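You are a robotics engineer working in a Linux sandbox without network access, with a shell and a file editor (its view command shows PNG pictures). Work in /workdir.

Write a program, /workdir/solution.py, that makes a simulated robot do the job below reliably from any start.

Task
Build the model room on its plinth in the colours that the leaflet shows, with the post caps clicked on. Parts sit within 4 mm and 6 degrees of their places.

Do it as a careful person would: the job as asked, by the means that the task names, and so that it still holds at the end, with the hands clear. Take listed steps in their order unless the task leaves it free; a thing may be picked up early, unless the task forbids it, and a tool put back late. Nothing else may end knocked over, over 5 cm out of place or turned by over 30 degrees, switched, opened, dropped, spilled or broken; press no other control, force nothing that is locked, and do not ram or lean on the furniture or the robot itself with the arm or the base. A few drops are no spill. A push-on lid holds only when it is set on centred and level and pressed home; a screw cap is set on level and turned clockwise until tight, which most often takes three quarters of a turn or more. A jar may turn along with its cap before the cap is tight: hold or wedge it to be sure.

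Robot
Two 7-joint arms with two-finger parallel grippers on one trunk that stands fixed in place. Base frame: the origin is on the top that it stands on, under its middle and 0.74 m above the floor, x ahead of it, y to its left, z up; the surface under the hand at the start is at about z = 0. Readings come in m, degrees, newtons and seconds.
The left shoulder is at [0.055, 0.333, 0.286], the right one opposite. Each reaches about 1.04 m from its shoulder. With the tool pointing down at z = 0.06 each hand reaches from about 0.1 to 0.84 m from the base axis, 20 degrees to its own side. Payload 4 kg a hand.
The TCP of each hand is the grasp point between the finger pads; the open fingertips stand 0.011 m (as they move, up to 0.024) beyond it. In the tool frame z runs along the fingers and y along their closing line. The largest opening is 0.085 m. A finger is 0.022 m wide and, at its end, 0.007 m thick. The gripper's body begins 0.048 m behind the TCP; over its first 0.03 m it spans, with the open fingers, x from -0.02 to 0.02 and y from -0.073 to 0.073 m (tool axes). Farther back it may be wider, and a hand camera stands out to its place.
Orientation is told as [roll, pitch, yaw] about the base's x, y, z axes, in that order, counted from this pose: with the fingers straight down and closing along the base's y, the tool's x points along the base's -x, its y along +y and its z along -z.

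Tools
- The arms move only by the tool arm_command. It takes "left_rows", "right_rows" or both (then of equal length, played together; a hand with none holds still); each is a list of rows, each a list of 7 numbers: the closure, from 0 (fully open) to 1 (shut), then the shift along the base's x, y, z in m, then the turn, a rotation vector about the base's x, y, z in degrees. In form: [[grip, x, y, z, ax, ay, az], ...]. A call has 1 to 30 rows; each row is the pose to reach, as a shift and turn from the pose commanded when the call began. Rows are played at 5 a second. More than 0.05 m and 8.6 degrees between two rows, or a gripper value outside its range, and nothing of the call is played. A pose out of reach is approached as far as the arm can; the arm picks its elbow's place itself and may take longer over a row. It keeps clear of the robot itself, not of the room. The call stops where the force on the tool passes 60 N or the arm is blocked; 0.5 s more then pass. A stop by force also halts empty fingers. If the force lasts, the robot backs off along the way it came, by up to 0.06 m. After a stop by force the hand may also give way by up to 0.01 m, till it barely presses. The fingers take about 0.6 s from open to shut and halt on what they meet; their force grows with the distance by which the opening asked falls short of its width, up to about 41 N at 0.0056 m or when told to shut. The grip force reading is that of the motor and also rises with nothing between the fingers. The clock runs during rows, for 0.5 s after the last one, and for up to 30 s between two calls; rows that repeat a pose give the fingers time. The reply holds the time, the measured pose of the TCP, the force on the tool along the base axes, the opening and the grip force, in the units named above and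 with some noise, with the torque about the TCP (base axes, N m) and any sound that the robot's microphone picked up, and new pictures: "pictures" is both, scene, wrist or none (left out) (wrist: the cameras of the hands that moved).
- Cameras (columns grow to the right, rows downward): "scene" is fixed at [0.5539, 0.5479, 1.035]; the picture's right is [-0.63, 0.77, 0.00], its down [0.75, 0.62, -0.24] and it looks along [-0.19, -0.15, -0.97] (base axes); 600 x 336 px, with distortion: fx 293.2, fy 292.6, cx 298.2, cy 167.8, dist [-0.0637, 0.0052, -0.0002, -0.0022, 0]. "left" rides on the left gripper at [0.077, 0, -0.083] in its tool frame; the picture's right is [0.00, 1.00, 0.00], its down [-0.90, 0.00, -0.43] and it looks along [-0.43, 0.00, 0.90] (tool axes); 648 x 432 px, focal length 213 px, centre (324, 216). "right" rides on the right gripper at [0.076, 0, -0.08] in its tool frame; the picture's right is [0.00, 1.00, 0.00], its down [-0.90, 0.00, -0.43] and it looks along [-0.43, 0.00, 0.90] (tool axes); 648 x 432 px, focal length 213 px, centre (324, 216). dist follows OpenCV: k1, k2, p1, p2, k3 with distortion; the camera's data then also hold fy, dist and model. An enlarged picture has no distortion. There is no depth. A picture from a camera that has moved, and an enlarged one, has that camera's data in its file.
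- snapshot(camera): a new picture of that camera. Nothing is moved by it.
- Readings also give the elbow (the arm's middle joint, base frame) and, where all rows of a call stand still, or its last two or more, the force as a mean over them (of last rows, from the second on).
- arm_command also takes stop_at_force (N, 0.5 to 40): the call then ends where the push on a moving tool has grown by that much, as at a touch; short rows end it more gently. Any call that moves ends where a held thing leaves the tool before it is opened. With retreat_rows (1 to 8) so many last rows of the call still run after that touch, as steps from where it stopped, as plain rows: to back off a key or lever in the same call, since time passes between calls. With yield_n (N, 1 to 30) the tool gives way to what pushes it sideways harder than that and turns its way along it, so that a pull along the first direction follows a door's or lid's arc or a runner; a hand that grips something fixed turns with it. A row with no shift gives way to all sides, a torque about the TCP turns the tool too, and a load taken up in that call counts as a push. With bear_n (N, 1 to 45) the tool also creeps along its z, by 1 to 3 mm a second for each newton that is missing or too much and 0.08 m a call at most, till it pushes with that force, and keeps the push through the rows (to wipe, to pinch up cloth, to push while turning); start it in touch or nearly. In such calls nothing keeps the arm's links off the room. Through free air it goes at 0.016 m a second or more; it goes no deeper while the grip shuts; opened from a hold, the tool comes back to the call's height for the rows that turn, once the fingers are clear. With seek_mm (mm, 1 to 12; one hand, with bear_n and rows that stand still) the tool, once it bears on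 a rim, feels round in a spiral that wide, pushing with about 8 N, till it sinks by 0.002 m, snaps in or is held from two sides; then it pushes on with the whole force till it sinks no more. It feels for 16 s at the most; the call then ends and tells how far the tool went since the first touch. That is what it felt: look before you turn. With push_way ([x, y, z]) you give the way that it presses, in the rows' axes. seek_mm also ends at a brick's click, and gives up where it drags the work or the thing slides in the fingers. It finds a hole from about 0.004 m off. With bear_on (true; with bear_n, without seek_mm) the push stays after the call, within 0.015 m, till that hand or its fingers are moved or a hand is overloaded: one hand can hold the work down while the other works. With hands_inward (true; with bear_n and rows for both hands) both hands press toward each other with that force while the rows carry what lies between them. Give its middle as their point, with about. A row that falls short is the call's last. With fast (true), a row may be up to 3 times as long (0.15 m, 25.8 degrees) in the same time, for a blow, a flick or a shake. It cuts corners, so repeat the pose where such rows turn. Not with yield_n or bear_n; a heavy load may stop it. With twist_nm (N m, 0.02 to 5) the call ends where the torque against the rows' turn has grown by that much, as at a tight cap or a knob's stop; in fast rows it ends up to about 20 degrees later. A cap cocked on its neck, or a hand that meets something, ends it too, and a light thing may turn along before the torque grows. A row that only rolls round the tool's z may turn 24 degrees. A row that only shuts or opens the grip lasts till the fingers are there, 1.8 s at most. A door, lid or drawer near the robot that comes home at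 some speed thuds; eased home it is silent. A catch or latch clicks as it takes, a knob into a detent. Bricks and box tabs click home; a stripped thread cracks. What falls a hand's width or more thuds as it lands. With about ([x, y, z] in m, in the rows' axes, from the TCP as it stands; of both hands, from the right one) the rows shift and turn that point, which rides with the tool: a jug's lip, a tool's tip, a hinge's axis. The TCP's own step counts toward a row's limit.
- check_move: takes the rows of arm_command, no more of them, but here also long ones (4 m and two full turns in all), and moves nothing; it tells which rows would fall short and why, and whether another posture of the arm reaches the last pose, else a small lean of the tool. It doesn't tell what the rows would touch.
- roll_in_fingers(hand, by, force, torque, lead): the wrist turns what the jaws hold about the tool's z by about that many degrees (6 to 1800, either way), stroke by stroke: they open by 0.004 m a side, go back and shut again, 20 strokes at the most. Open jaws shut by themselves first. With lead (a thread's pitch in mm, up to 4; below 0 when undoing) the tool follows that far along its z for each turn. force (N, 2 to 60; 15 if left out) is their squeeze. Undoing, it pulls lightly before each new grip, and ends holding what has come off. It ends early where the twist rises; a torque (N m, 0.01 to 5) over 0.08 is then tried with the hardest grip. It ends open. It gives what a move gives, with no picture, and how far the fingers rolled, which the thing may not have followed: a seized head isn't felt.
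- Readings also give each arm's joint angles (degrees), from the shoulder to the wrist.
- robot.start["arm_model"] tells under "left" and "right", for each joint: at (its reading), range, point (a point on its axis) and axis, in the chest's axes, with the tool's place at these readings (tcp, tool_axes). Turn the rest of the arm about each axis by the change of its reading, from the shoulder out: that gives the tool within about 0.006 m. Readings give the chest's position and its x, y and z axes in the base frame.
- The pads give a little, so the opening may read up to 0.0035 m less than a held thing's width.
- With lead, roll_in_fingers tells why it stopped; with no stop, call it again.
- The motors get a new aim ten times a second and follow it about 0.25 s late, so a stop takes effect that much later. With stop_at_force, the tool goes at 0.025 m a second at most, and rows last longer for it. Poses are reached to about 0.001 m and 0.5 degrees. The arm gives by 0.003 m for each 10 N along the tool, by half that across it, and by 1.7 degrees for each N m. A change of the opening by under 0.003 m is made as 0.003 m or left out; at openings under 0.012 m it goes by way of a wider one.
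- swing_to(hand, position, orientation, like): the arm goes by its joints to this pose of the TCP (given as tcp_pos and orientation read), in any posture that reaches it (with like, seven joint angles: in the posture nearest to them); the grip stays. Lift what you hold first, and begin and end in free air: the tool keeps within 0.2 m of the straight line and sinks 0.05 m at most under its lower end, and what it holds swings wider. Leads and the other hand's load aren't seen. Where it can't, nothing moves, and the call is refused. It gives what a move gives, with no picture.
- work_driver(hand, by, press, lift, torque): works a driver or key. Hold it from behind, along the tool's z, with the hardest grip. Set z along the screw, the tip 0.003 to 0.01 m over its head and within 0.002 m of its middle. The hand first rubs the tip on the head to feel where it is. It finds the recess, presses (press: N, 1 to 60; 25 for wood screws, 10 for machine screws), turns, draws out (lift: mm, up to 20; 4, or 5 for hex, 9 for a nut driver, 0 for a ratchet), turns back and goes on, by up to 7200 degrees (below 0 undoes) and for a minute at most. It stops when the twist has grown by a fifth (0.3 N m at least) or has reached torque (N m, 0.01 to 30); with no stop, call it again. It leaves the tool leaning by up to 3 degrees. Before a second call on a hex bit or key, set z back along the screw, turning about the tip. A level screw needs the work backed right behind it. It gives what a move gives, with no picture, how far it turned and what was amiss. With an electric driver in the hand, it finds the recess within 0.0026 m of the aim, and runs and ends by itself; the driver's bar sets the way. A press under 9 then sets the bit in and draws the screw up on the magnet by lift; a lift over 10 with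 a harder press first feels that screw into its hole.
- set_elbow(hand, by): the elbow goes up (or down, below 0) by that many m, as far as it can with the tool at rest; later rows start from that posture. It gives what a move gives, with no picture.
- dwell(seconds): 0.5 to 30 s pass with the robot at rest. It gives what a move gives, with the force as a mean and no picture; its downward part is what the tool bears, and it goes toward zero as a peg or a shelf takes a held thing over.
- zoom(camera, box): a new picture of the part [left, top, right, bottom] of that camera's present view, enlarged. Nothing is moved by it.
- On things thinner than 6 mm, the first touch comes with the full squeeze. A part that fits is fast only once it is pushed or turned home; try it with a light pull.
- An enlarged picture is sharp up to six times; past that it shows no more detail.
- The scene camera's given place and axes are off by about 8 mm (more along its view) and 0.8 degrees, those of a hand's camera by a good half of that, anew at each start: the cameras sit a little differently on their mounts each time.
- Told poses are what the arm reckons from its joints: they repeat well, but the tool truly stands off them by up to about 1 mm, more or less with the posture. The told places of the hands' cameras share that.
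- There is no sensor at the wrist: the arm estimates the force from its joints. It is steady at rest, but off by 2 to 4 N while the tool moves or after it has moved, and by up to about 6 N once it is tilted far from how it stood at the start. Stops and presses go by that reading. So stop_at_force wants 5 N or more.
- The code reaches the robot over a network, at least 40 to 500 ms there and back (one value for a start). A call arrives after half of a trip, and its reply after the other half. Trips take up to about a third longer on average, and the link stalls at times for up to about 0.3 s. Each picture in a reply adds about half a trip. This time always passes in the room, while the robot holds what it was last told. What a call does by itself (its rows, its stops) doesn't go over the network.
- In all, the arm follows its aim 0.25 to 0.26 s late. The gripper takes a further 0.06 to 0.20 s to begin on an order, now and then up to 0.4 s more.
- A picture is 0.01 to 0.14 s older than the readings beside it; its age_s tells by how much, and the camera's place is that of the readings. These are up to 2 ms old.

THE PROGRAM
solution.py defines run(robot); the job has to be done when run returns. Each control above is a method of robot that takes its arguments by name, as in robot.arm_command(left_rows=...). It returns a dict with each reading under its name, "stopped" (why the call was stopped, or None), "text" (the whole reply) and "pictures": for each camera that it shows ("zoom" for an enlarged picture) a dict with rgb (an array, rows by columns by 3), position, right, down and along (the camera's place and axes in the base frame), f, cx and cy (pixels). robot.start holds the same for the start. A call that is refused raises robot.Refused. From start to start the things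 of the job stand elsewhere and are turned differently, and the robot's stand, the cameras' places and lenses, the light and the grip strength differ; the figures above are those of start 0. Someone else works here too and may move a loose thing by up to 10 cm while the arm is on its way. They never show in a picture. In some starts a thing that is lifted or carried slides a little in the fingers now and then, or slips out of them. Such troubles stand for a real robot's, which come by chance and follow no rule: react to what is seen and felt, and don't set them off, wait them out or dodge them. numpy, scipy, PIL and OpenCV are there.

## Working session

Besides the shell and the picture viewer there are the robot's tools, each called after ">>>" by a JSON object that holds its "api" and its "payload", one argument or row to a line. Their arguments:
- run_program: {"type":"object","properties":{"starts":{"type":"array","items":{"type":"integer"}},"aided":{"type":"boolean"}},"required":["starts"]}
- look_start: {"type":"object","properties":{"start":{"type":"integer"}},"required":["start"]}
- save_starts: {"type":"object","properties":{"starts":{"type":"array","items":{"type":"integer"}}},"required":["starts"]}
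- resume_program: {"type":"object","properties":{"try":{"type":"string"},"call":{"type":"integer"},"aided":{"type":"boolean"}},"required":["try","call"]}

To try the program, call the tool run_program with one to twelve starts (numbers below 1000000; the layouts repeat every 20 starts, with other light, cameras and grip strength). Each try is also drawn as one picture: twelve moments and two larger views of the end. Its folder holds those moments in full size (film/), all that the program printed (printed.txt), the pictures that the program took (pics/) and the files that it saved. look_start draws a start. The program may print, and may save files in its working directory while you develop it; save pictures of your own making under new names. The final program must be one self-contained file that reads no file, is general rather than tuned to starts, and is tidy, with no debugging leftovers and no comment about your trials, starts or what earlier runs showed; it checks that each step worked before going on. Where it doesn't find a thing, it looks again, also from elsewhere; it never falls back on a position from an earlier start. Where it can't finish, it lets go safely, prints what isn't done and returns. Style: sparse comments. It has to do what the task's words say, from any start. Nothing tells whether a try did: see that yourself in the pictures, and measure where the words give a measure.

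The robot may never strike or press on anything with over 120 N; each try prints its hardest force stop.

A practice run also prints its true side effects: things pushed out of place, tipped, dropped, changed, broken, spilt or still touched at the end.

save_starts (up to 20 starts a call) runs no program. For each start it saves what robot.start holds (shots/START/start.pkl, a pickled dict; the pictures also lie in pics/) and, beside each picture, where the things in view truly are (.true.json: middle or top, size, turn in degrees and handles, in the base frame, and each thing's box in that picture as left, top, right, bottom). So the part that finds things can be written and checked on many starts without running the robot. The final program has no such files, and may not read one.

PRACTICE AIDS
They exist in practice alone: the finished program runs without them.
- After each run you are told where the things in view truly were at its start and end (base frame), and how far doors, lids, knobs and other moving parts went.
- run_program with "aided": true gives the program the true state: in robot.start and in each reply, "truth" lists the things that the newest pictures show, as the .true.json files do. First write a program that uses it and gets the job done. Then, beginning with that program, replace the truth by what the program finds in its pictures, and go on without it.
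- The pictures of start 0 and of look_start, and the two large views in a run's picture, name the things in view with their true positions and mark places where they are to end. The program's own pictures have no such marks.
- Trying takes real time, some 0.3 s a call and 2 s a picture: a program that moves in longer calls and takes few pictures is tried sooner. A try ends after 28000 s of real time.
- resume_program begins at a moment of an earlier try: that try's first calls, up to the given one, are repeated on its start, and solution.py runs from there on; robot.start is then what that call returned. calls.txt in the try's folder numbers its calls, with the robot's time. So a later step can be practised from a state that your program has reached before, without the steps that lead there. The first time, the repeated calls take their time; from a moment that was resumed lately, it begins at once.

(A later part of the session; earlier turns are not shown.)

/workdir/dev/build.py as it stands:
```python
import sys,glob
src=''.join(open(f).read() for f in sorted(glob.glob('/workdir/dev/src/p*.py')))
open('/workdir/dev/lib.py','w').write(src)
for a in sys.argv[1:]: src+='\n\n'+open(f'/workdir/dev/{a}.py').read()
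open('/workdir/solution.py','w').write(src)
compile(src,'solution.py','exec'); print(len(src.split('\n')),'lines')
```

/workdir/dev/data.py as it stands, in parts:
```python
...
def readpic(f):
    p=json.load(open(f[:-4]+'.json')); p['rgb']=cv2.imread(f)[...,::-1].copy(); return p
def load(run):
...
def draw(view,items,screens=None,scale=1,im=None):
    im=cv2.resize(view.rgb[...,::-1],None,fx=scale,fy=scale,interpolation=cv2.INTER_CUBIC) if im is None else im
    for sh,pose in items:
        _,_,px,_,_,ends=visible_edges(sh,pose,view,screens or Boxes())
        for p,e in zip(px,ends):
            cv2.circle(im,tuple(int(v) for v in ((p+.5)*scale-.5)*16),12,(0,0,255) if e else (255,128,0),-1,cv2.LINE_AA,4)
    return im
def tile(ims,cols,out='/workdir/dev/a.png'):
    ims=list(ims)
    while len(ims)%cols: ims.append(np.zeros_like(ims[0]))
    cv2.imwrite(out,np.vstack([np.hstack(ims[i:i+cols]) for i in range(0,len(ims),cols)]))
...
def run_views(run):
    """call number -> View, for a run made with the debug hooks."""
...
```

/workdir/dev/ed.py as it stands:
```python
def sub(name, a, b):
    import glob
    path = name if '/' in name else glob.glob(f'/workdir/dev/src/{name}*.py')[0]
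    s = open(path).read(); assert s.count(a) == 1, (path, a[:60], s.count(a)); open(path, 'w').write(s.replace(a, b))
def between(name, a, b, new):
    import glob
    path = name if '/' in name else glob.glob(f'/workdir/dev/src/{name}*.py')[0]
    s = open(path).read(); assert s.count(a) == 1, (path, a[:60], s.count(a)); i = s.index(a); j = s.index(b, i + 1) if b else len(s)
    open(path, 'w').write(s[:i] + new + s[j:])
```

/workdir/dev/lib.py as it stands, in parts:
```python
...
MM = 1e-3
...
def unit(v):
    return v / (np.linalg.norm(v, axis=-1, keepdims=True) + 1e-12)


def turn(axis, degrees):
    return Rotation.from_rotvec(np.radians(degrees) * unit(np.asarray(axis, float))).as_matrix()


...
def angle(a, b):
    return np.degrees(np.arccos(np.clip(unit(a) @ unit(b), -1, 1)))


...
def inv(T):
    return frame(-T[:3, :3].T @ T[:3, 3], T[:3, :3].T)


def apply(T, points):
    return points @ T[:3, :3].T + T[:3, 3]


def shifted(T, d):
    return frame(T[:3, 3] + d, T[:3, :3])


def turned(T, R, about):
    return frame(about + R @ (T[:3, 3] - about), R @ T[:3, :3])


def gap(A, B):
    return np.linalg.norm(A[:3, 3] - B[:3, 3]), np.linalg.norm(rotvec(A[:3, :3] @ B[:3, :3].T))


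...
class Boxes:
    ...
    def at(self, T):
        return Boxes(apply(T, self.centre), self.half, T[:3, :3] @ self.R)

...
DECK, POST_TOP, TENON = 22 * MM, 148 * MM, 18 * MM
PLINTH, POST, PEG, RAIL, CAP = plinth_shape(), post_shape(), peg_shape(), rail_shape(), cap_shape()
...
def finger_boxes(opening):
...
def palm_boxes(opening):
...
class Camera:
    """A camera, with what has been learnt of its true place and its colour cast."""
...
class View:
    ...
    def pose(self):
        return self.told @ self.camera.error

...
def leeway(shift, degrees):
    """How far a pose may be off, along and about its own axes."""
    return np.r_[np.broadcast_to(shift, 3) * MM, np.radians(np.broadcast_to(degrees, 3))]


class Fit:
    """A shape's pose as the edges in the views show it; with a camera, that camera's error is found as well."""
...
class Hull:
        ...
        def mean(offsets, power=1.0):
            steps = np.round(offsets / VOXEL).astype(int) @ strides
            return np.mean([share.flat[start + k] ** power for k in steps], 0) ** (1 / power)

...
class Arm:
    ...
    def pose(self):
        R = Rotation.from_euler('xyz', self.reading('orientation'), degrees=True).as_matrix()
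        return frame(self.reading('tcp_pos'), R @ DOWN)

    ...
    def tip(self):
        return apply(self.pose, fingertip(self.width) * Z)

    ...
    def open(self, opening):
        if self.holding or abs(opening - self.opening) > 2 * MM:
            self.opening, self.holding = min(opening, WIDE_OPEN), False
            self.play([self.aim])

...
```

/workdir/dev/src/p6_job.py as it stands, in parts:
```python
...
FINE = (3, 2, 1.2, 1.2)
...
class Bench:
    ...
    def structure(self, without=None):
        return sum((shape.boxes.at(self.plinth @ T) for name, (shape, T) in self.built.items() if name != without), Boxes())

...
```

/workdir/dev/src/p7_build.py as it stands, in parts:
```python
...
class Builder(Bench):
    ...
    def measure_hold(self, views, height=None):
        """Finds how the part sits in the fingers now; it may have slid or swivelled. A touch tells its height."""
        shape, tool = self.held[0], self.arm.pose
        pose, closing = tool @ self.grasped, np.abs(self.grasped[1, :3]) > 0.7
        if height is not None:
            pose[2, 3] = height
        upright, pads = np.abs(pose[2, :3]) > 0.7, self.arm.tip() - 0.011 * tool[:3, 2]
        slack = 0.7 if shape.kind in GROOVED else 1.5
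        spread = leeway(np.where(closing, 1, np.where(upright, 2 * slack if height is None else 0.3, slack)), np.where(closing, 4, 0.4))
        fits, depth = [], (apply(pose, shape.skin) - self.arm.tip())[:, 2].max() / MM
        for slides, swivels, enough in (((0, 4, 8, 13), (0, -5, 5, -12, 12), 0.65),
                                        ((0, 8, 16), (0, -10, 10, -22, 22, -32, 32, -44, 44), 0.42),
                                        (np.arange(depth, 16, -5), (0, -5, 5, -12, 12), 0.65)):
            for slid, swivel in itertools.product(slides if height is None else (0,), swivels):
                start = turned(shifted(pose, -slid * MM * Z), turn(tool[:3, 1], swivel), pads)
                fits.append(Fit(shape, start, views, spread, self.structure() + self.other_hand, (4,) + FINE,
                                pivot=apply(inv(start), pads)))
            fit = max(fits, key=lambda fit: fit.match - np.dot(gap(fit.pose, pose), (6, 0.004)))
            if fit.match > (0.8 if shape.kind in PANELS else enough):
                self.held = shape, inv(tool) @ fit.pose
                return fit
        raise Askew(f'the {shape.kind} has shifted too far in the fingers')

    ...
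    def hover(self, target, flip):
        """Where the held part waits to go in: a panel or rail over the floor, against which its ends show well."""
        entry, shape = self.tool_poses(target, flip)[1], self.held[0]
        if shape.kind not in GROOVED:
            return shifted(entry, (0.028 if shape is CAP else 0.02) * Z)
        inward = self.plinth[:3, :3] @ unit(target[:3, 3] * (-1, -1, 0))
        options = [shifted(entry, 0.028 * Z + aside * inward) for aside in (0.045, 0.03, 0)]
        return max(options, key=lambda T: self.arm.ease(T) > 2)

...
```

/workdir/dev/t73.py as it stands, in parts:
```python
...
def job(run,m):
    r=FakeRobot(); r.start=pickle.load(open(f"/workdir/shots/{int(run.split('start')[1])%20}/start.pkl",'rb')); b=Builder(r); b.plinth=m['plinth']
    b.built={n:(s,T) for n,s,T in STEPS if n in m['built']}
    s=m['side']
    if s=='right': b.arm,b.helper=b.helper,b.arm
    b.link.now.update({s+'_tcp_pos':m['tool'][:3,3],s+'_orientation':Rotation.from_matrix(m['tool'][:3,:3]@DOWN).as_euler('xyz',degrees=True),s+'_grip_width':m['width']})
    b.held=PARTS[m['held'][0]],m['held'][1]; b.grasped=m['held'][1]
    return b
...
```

```bash
cd /workdir/dev && cat > t76.py <<'E'
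from t73 import *
run='039_start84'; V=run_views(run); g=V[245].m['held'][1]
ims=[]
for n in (246,255,258,265,272):
    vs=[V[n-1],V[n]]; m=vs[0].m; b=job(run,m); b.grasped=g; sh=b.held[0]; T=m['tool']@m['held'][1]
    t=min([t for t in m['truth'] if NAMES.get(t['name']) is sh],key=lambda t:np.linalg.norm(t['centre']-T[:3,3]))
    seen=[]; F=lib.Fit
    def spy(*a,**k):
        f=F(*a,**k); seen.append(f); return f
    lib.Fit=spy
    f=b.measure_hold(vs); lib.Fit=F
    print(n,len(seen),f'match {f.match:.2f} err',np.round((f.pose[:3,3]-t['centre'])*1e3,1),'tilt',round(angle(f.pose[:3,2],Z),1),t['tilt'],'true in tool',np.round(apply(inv(m['tool']),np.array(t['centre']))*1e3,1))
    for h in sorted(seen,key=lambda f:-f.match)[:3]: print('    ',f'{h.match:.2f}',np.round((h.pose[:3,3]-t['centre'])*1e3,1),round(angle(h.pose[:3,2],Z),1))
    if n in (246,258):
        ims+=[draw(vs[1],[(sh,f.pose)]),draw(vs[0],[(sh,f.pose)])]
tile(ims,2)
E
python3 t76.py
```

```text
246 20 match 0.93 err [ 0.8  0.4 -0.4] tilt 2.5 0 true in tool [ 0.  -0.5 21.3]
     0.93 [ 0.8  0.4 -0.4] 2.5
     0.91 [ 0.3 -0.  -7.4] 1.7
     0.90 [ 0.4  0.  -7.4] 2.8
255 20 match 0.91 err [ 0.2  0.2 -0.5] tilt 12.1 12 true in tool [-0.   0.5 20.2]
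     0.91 [ 0.2  0.2 -0.5] 12.1
     0.90 [ 0.3  0.3 -0. ] 11.5
     0.88 [-0.2 -0.1 -2.7] 13.8
258 47 match 0.63 err [-0.6 -0.9 -1.7] tilt 0.7 0 true in tool [-0.1 -0.5 19.8]
     0.69 [ 4.4  3.6 -8.3] 29.3
     0.66 [ 2.5  2.1 -1.4] 25.5
     0.63 [  3.3   2.4 -16.7] 19.6
265 20 match 0.65 err [-1.1 -0.8 -1.1] tilt 0.6 0 true in tool [ 0.1  0.8 20.5]
     0.65 [-1.1 -0.8 -1.1] 0.6
     0.65 [-1.1 -0.8 -0.6] 1.1
     0.62 [-1.9 -1.5 -4.5] 1.7
272 20 match 0.66 err [-0.7 -0.6 -1.9] tilt 0.1 0 true in tool [-0.1  0.8 19.6]
     0.66 [-0.7 -0.6 -1.9] 0.1
     0.66 [-0.8 -0.6 -1.4] 0.6
     0.62 [-1.6 -1.3 -5.3] 2.4
```

View /workdir/dev/a.png

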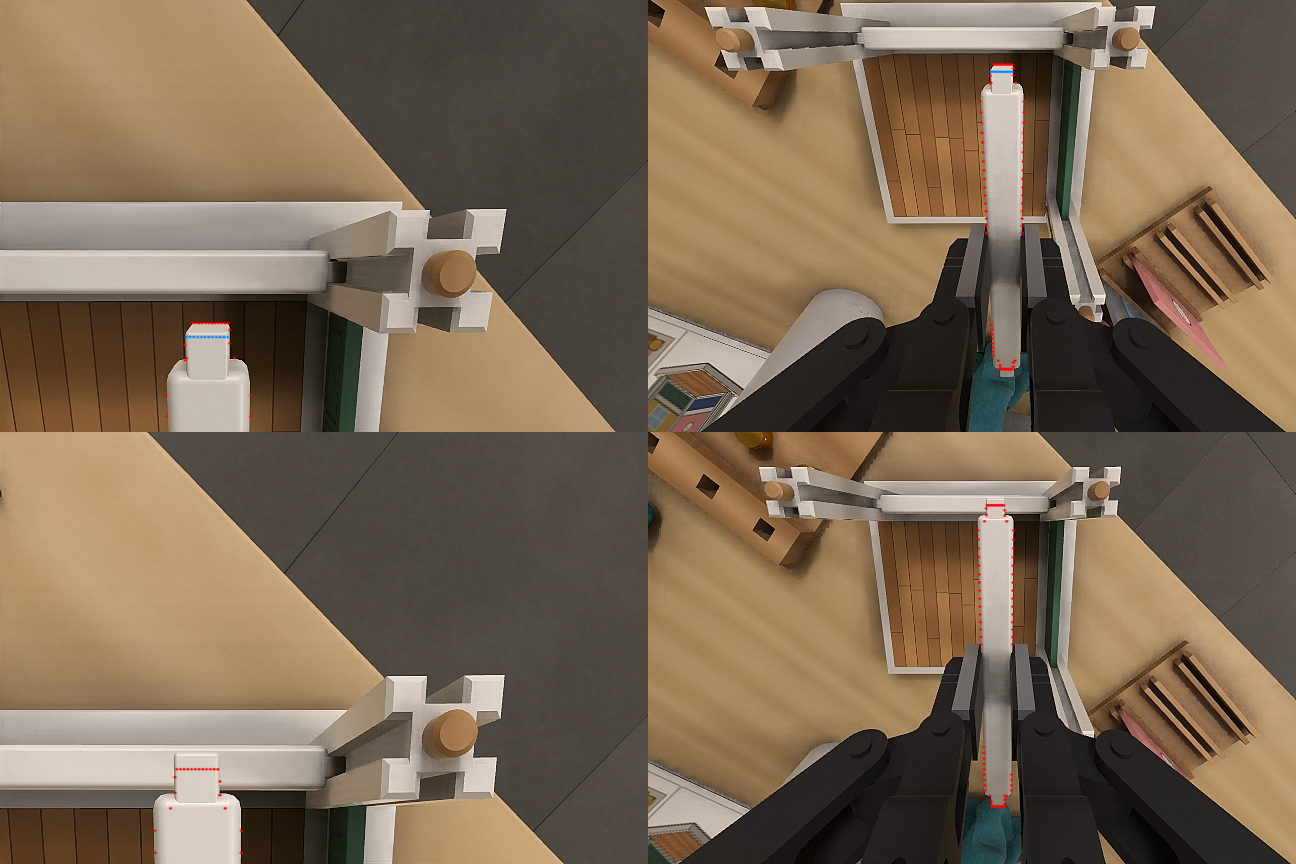

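```bash
cd /workdir/dev && python3 - <<'E'
from ed import *
sub('p7','''        """Where the held part waits to go in: a panel or rail over the floor, against which its ends show well."""''','''        """Where the held part waits to go in: a panel or rail with the wooden floor behind its far end, to show it well."""''')
sub('p7','''        inward = self.plinth[:3, :3] @ unit(target[:3, 3] * (-1, -1, 0))
        options = [shifted(entry, 0.028 * Z + aside * inward) for aside in (0.045, 0.03, 0)]
''','''        inward, ahead = self.plinth[:3, :3] @ unit(target[:3, 3] * (-1, -1, 0)), unit(entry[:3, 0] * (1, 1, 0))
        sight = (entry @ (self.held[1] - self.arm.camera.mount))[:3, 3] + shape.size[0] / 2 * ahead
        back = np.clip(0.016 - POST_TOP * (sight @ ahead) / sight[2], 0, 0.04)
        options = [shifted(entry, 0.028 * Z + share * (0.045 * inward - back * ahead)) for share in (1, 0.67, 0)]
''')
E
cd .. && python3 dev/build.py && cd dev && grep -n "mount" src/p3* | head; cat > t77.py <<'E'
from t73 import *
import re,sys
out=[]
runs=sorted(r.split('/')[-1] for r in glob.glob('/workdir/runs/0[23]*_start*') if r.split('/')[-1]>='028' and glob.glob(r+'/meta.pkl') and glob.glob(r+'/log.txt'))[int(sys.argv[1])::2]
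for run in runs:
    d=f'/workdir/runs/{run}'
    want=[]; first=True
    for l in open(d+'/log.txt'):
        if 'pick ->' in l: first=True
        m=re.search(r'^\[(\d+)\] *measure_hold -> (cap|rail)/',l)
        if m: want.append((int(m[1]),first)); first=False
    if not want: continue
    meta=pickle.load(open(d+'/meta.pkl','rb'))
    fs=sorted((f for f in glob.glob(d+'/pics/*.png') if '/000_' not in f),key=lambda f:int(f.split('/')[-1].split('_')[0]))
    if len(fs)<len(meta): continue
    idx={m['n']:i for i,m in enumerate(meta)}
    def view(n):
        m=meta[idx[n]]; p=readpic(fs[idx[n]]); cam=Camera(p); cam.error,cam.balance=m['error'],m['balance']
        v=View(p,cam,(finger_boxes(m['width'])+palm_boxes(m['width'])).at(m['tool'])); v.m=m; return v
    g=None
    for n,first in want:
        if n-1 not in idx or n not in idx: continue
        vs=[view(n-1),view(n)]; m=vs[0].m
        if not m['held']: continue
        b=job(run,m)
        if first: g=m['held'][1]
        if g is None: continue
        b.grasped=g; sh=b.held[0]; T=m['tool']@g
        ts=[t for t in m['truth'] if NAMES.get(t['name']) is sh]
        if not ts: continue
        t=min(ts,key=lambda t:np.linalg.norm(t['centre']-T[:3,3]))
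        seen=[]; F=lib.Fit
        def spy(*a,**k):
            f=F(*a,**k); seen.append(f); return f
        lib.Fit=spy
        try: b.measure_hold(vs)
        except Trouble: pass
        lib.Fit=F
        out.append(dict(run=run,n=n,kind=sh.kind,true=(t['centre']-T[:3,3])*1e3,fits=[(f.match,*gap(f.pose,T),*((f.pose[:3,3]-t['centre'])*1e3)) for f in seen[:20]]))
pickle.dump(out,open(f'holds{sys.argv[1]}.pkl','wb'))
E
(OMP_NUM_THREADS=1 python3 t77.py 0 & OMP_NUM_THREADS=1 python3 t77.py 1; wait) 2>&1 | tail
```

```text
2083 lines
14:        self.mount = inv(tool) @ told_pose(picture)
21:        q = apply(inv(tool @ self.mount @ self.error), points)
```

```bash
cd /workdir/dev && cat > t78.py <<'E'
import pickle,numpy as np
H=pickle.load(open('holds0.pkl','rb'))+pickle.load(open('holds1.pkl','rb'))
for kind in ('cap','rail'):
    R=[h for h in H if h['kind']==kind]; tz=np.array([h['true'][2] for h in R])
    print(kind,len(R),'true slides >2.5mm:',[(h['run'][2:],h['n'],round(h['true'][2],1)) for h in R if h['true'][2]<-2.5])
    for pen in (6,12,20,30,50):
        E=np.array([max(h['fits'],key=lambda f:f[0]-pen*f[1]-.004*f[2])[3:] for h in R])
        lat=np.linalg.norm(E[:,:2],axis=1)
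        print('  pen',pen,'|z|>2.5:',(abs(E[:,2])>2.5).sum(),'z>2.5',(E[:,2]>2.5).sum(),'lat>1.7',(lat>1.7).sum(),'lat>2.1',(lat>2.1).sum(),'mean lat',lat.mean().round(2))
E
python3 t78.py
```

```text
cap 220 true slides >2.5mm: []
  pen 6 |z|>2.5: 14 z>2.5 0 lat>1.7 7 lat>2.1 1 mean lat 0.87
  pen 12 |z|>2.5: 6 z>2.5 0 lat>1.7 6 lat>2.1 1 mean lat 0.83
  pen 20 |z|>2.5: 5 z>2.5 0 lat>1.7 6 lat>2.1 1 mean lat 0.83
  pen 30 |z|>2.5: 5 z>2.5 0 lat>1.7 7 lat>2.1 1 mean lat 0.83
  pen 50 |z|>2.5: 5 z>2.5 0 lat>1.7 7 lat>2.1 1 mean lat 0.83
rail 194 true slides >2.5mm: [('3_start64', 263, np.float64(-2.8))]
  pen 6 |z|>2.5: 26 z>2.5 1 lat>1.7 9 lat>2.1 3 mean lat 0.79
  pen 12 |z|>2.5: 17 z>2.5 1 lat>1.7 7 lat>2.1 3 mean lat 0.77
  pen 20 |z|>2.5: 10 z>2.5 1 lat>1.7 9 lat>2.1 5 mean lat 0.78
  pen 30 |z|>2.5: 5 z>2.5 1 lat>1.7 9 lat>2.1 5 mean lat 0.78
  pen 50 |z|>2.5: 2 z>2.5 1 lat>1.7 10 lat>2.1 5 mean lat 0.79
```

```bash
cd /workdir/dev && cat >> t78.py <<'E'
for h in H:
    if h['kind']=='cap':
        f=max(h['fits'],key=lambda f:f[0]-20*f[1]-.004*f[2])
        if abs(f[5])>2.5:
            print(h['run'],h['n'],np.round(h['true'],1))
            seen=set()
            for g in sorted(h['fits'],key=lambda f:-f[0]):
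                k=tuple(np.round(np.array(g[3:])/1.5))
                if k not in seen and len(seen)<4: seen.add(k); print('     ',f'{g[0]:.2f} gap {g[1]*1e3:.1f} {g[2]:.1f}',np.round(g[3:],1))
E
python3 t78.py | tail -n +13
```

```text
028_start34 452 [-0.9  0.3  1.4]
      0.95 gap 3.8 3.9 [ 0.2 -0.2 -5. ]
      0.95 gap 5.1 8.5 [ 0.2 -0.7 -6.4]
      0.95 gap 5.7 3.6 [ 0.2 -0.8 -7. ]
      0.91 gap 1.9 0.3 [ 0.2  0.4 -3. ]
028_start34 455 [-1.2  0.1  1.4]
      0.92 gap 4.7 8.0 [ 0.6 -0.8 -6. ]
      0.91 gap 3.4 3.7 [ 0.6 -0.3 -4.7]
      0.91 gap 5.6 2.6 [ 0.6 -1.  -6.8]
      0.90 gap 1.7 0.8 [ 0.6  0.4 -2.9]
028_start34 458 [-1.5  0.1  2.1]
      0.95 gap 5.8 3.1 [ 0.9 -0.9 -7.8]
      0.94 gap 3.6 3.6 [ 0.9 -0.3 -5.7]
      0.94 gap 1.7 1.1 [ 0.9  0.2 -3.6]
      0.90 gap 8.2 2.9 [  0.9  -1.5 -10.2]
030_start55 478 [-0.5  1.6  0.5]
      1.05 gap 2.6 2.0 [ 0.5 -0.1 -2.7]
      1.03 gap 2.3 0.5 [ 0.5  0.2 -2. ]
      1.01 gap 3.4 2.6 [ 0.6 -0.8 -3.9]
      0.86 gap 2.4 10.6 [0.3 0.8 0.1]
039_start91 371 [-0.8  5.2  0.3]
      0.88 gap 4.4 2.8 [ 0.2 -3.  -4.1]
      0.88 gap 4.1 0.1 [-0.1 -2.4 -3.2]
      0.82 gap 3.9 4.8 [-0.2 -2.2 -2.5]
      0.74 gap 5.8 3.2 [ 0.7 -4.  -6. ]
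```

```bash
cd /workdir/dev && cat > t79.py <<'E'
from t73 import *
run='039_start91'; V=run_views(run); n=371
vs=[V[n-1],V[n]]; m=vs[0].m; b=job(run,m); sh=CAP; tool=m['tool']; pose=tool@m['held'][1]
t=min([t for t in m['truth'] if NAMES.get(t['name']) is sh],key=lambda t:np.linalg.norm(t['centre']-pose[:3,3]))
closing=np.abs(b.grasped[1,:3])>.7; upright=np.abs(pose[2,:3])>.7; pads=b.arm.tip()-.011*tool[:3,2]
spread=leeway(np.where(closing,1,np.where(upright,3,1.5)),np.where(closing,4,.4))
ims=[]
for dx in (0,-3,3,-5,5):
    s=shifted(pose,dx*MM*tool[:3,0]); f=Fit(sh,s,vs,spread,b.structure(),(4,)+FINE,pivot=apply(inv(s),pads))
    print(dx,f'{f.match:.2f}',np.round((f.pose[:3,3]-t['centre'])*1e3,1),np.round(gap(f.pose,pose),4))
    if dx in (0,5,-5): ims.append(draw(vs[1],[(sh,f.pose)]))
ims.append(draw(V[365],[]) if 365 in V else draw(V[364],[]))
tile(ims,2)
E
python3 t79.py; awk -F'[][]' '$2>=361 && $2<=377' ../runs/039_start91/moves.txt | cut -c1-110
```

```text
0 0.88 [-0.1 -2.4 -3.2] [0.0041 0.1273]
-3 0.45 [ 1.2 -7.6 -1.7] [0.0027 1.1593]
3 1.00 [-0.4 -1.1 -1.4] [0.0044 0.2051]
-5 0.32 [ 1.5 -9.  -3. ] [0.0046 1.3892]
5 1.02 [-0.5 -0.3 -0.4] [0.005  0.6037]
[362] arm l  (349.6,549.1,205.3) F (1.6,0.2,1.0) w 0.04   J(-29,14,10,111,-3,55,48)
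[363] arm l  (348.8,548.7,57.9) F (0.4,0.5,-0.4) w 0.04   J(-33,31,6,122,-7,28,60)
[365] arm l  (350.2,549.0,58.4) F (0.6,0.9,-0.5) w 0.04   J(-33,31,6,122,-7,28,60)
[366] arm l stop=7 (349.9,549.0,34.7) F (0.3,-0.5,0.4) w 0.04   J(-34,34,5,122,-8,23,60)
[367] arm l  (350.1,548.8,36.5) F (0.3,-0.8,4.5) w 0.0239   J(-33,34,6,122,-8,24,60)
[368] arm l  (350.4,549.2,63.6) F (-0.7,0.6,-0.6) w 0.0239   J(-32,30,6,121,-6,29,59)
[369] arm l  (452.8,413.3,213.3) F (0.7,0.9,-0.1) w 0.0239   J(7,19,26,103,-10,60,-78)
[372] arm l  (454.1,410.2,203.9) F (1.0,1.5,0.0) w 0.0239   J(8,20,26,105,-10,58,-79)
[373] arm l stop=9 (453.9,410.4,198.5) F (0.7,1.9,-0.5) w 0.0239   J(7,20,25,105,-10,57,-78)
[374] arm l stop=9 (453.9,410.8,187.8) F (0.9,1.7,-0.5) w 0.0239   J(7,21,25,106,-11,55,-78)
[375] arm l stop=9 (454.0,410.8,185.3) F (0.6,1.1,0.0) w 0.0239   J(7,22,25,106,-11,56,-77)
[376] arm l stop=9 (454.5,410.5,184.4) F (0.2,0.5,4.1) w 0.0239   J(6,22,25,106,-11,55,-77)
[377] arm l  (454.4,410.6,184.3) F (0.6,0.8,-0.2) w 0.0328  thud J(7,22,25,106,-11,55,-77)
```

View /workdir/dev/a.png

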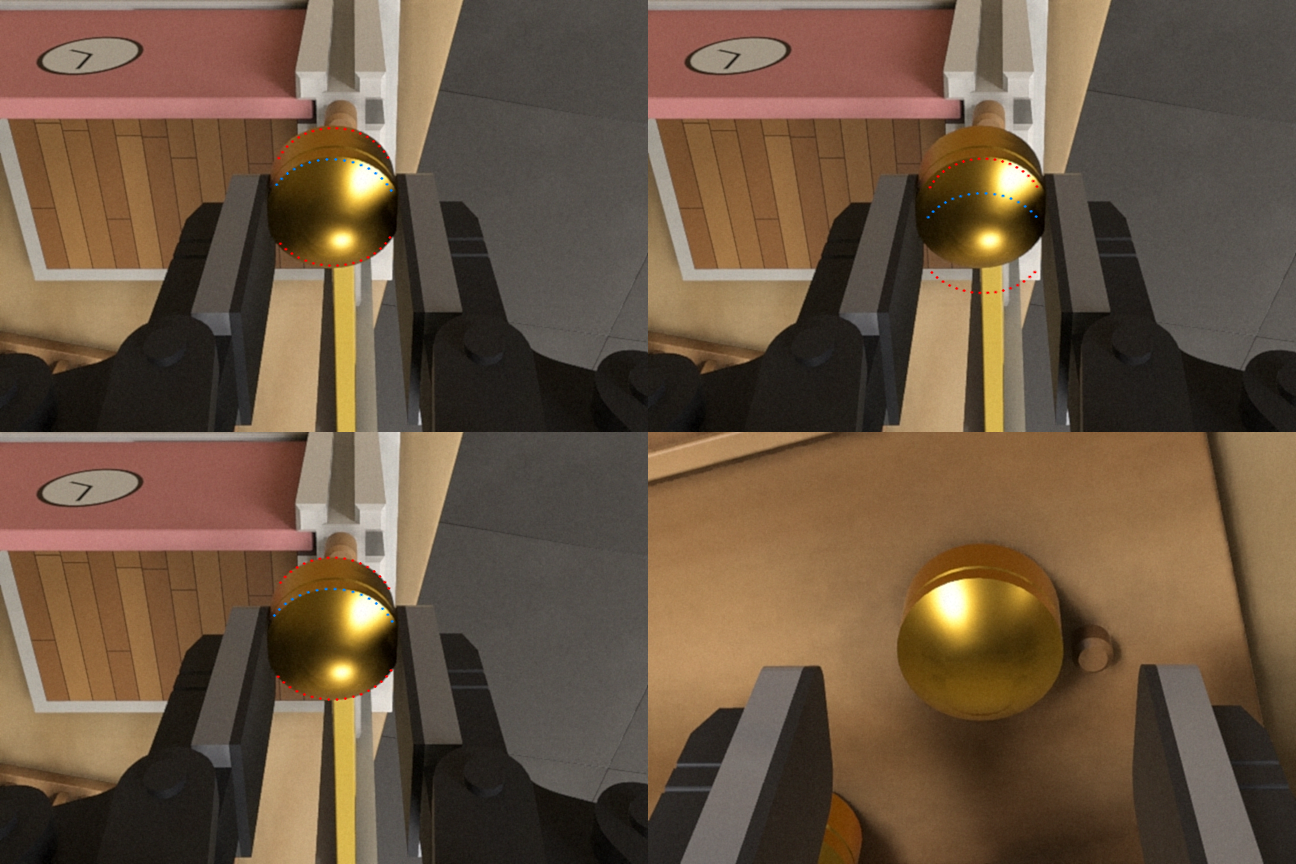

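```bash
cd /workdir/dev && python3 - <<'E'
from ed import *
sub('p7','''            for slid, swivel in itertools.product(slides if height is None else (0,), swivels):
                start = turned(shifted(pose, -slid * MM * Z), turn(tool[:3, 1], swivel), pads)
''','''            for slid, swivel, rolled in itertools.product(slides if height is None else (0,), swivels, rolls):
                start = turned(shifted(pose, (rolled * np.cross(Z, tool[:3, 1]) - slid * Z) * MM), turn(tool[:3, 1], swivel), pads)
''')
sub('p7','''        fits, depth = [], (apply''','''        rolls, doubt = ((0, -4, 4), 15) if shape is CAP else ((0,), 6)
        fits, depth = [], (apply''')
sub('p7',"np.dot(gap(fit.pose, pose), (6, 0.004))","np.dot(gap(fit.pose, pose), (doubt, 0.004))")
sub('p7',"it may have slid or swivelled.","it may have slid, rolled or swivelled.")
E
cd .. && python3 dev/build.py && cd dev && sed -e 's/(cap|rail)/(cap)/; s/seen\[:20\]/seen[:60]/; s/holds{/caps{/' t77.py > t77b.py && (OMP_NUM_THREADS=1 python3 t77b.py 0 & OMP_NUM_THREADS=1 python3 t77b.py 1; wait) 2>&1 | tail; sed -e "s/holds/caps/g; s/('cap','rail')/('cap',)/; s/-20\*f/-15*f/; s/(6,12,20,30,50)/(6,15,30)/" t78.py > t78b.py; python3 t78b.py | cut -c1-100 | grep -v "^      "
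```

```text
2084 lines
cap 220 true slides >2.5mm: []
  pen 6 |z|>2.5: 18 z>2.5 1 lat>1.7 12 lat>2.1 4 mean lat 0.93
  pen 15 |z|>2.5: 7 z>2.5 0 lat>1.7 6 lat>2.1 0 mean lat 0.84
  pen 30 |z|>2.5: 3 z>2.5 0 lat>1.7 6 lat>2.1 0 mean lat 0.83
028_start34 452 [-0.9  0.3  1.4]
028_start34 458 [-1.5  0.1  2.1]
039_start181 480 [-0.2  0.7  1.3]
030_start54 428 [-0.9  0.2 -0.2]
030_start54 431 [-1.  -0.6  0. ]
030_start54 440 [-0.9  0.1 -1. ]
030_start54 448 [-0.8 -1.  -0.9]
```

```bash
cd /workdir/dev && python3 - <<'E'
from ed import *
sub('p7',"((0, -4, 4), 15)","((0, -4, 4), 25)")
E
cd .. && python3 dev/build.py debug && python3 -c "import ast;ast.parse(open('solution.py').read())" && cat dev/sm.sh dev/lg.sh
```

```text
2217 lines
#!/bin/bash
# sm.sh RUNPREFIX : troubles and scores
for d in /workdir/runs/$1*; do echo "## $(basename $d) calls $(wc -l < $d/calls.txt) insp $(grep -c 'inspect ->' $d/log.txt) sweeps $(grep -c 'sweep ->' $d/log.txt) minhold $(grep -o 'measure_hold -> [a-z]*/[a-z]* q[0-9.]*' $d/log.txt | awk '{k=substr($3,1,4); q=substr($4,2); if(!(k in m)||q<m[k])m[k]=q} END{for(k in m)printf "%s%s ",k,m[k]}')"
grep -h "!!\|SCORE\|-> False\|NONE\|Error\|put_aside ->\|set_down ->\|hand_over ->\|\] *drag" $d/log.txt | cut -c1-${2:-150}; done
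#!/bin/bash
# lg.sh RUN from to : compact log
f=runs/$1/log.txt
awk -F'[][]' -v a=${2:-0} -v b=${3:-99999} '{if ($0 ~ /^\[[0-9]+\]/) n=$2; if (n>=a && n<=b) print}' $f | grep -v "arm_com . {} " | sed -e 's/{"left joints.*//' -e 's/stopped in row [0-9]* (left hand): the force on the tool changed/TOUCH/' | cut -c1-${4:-200}
```

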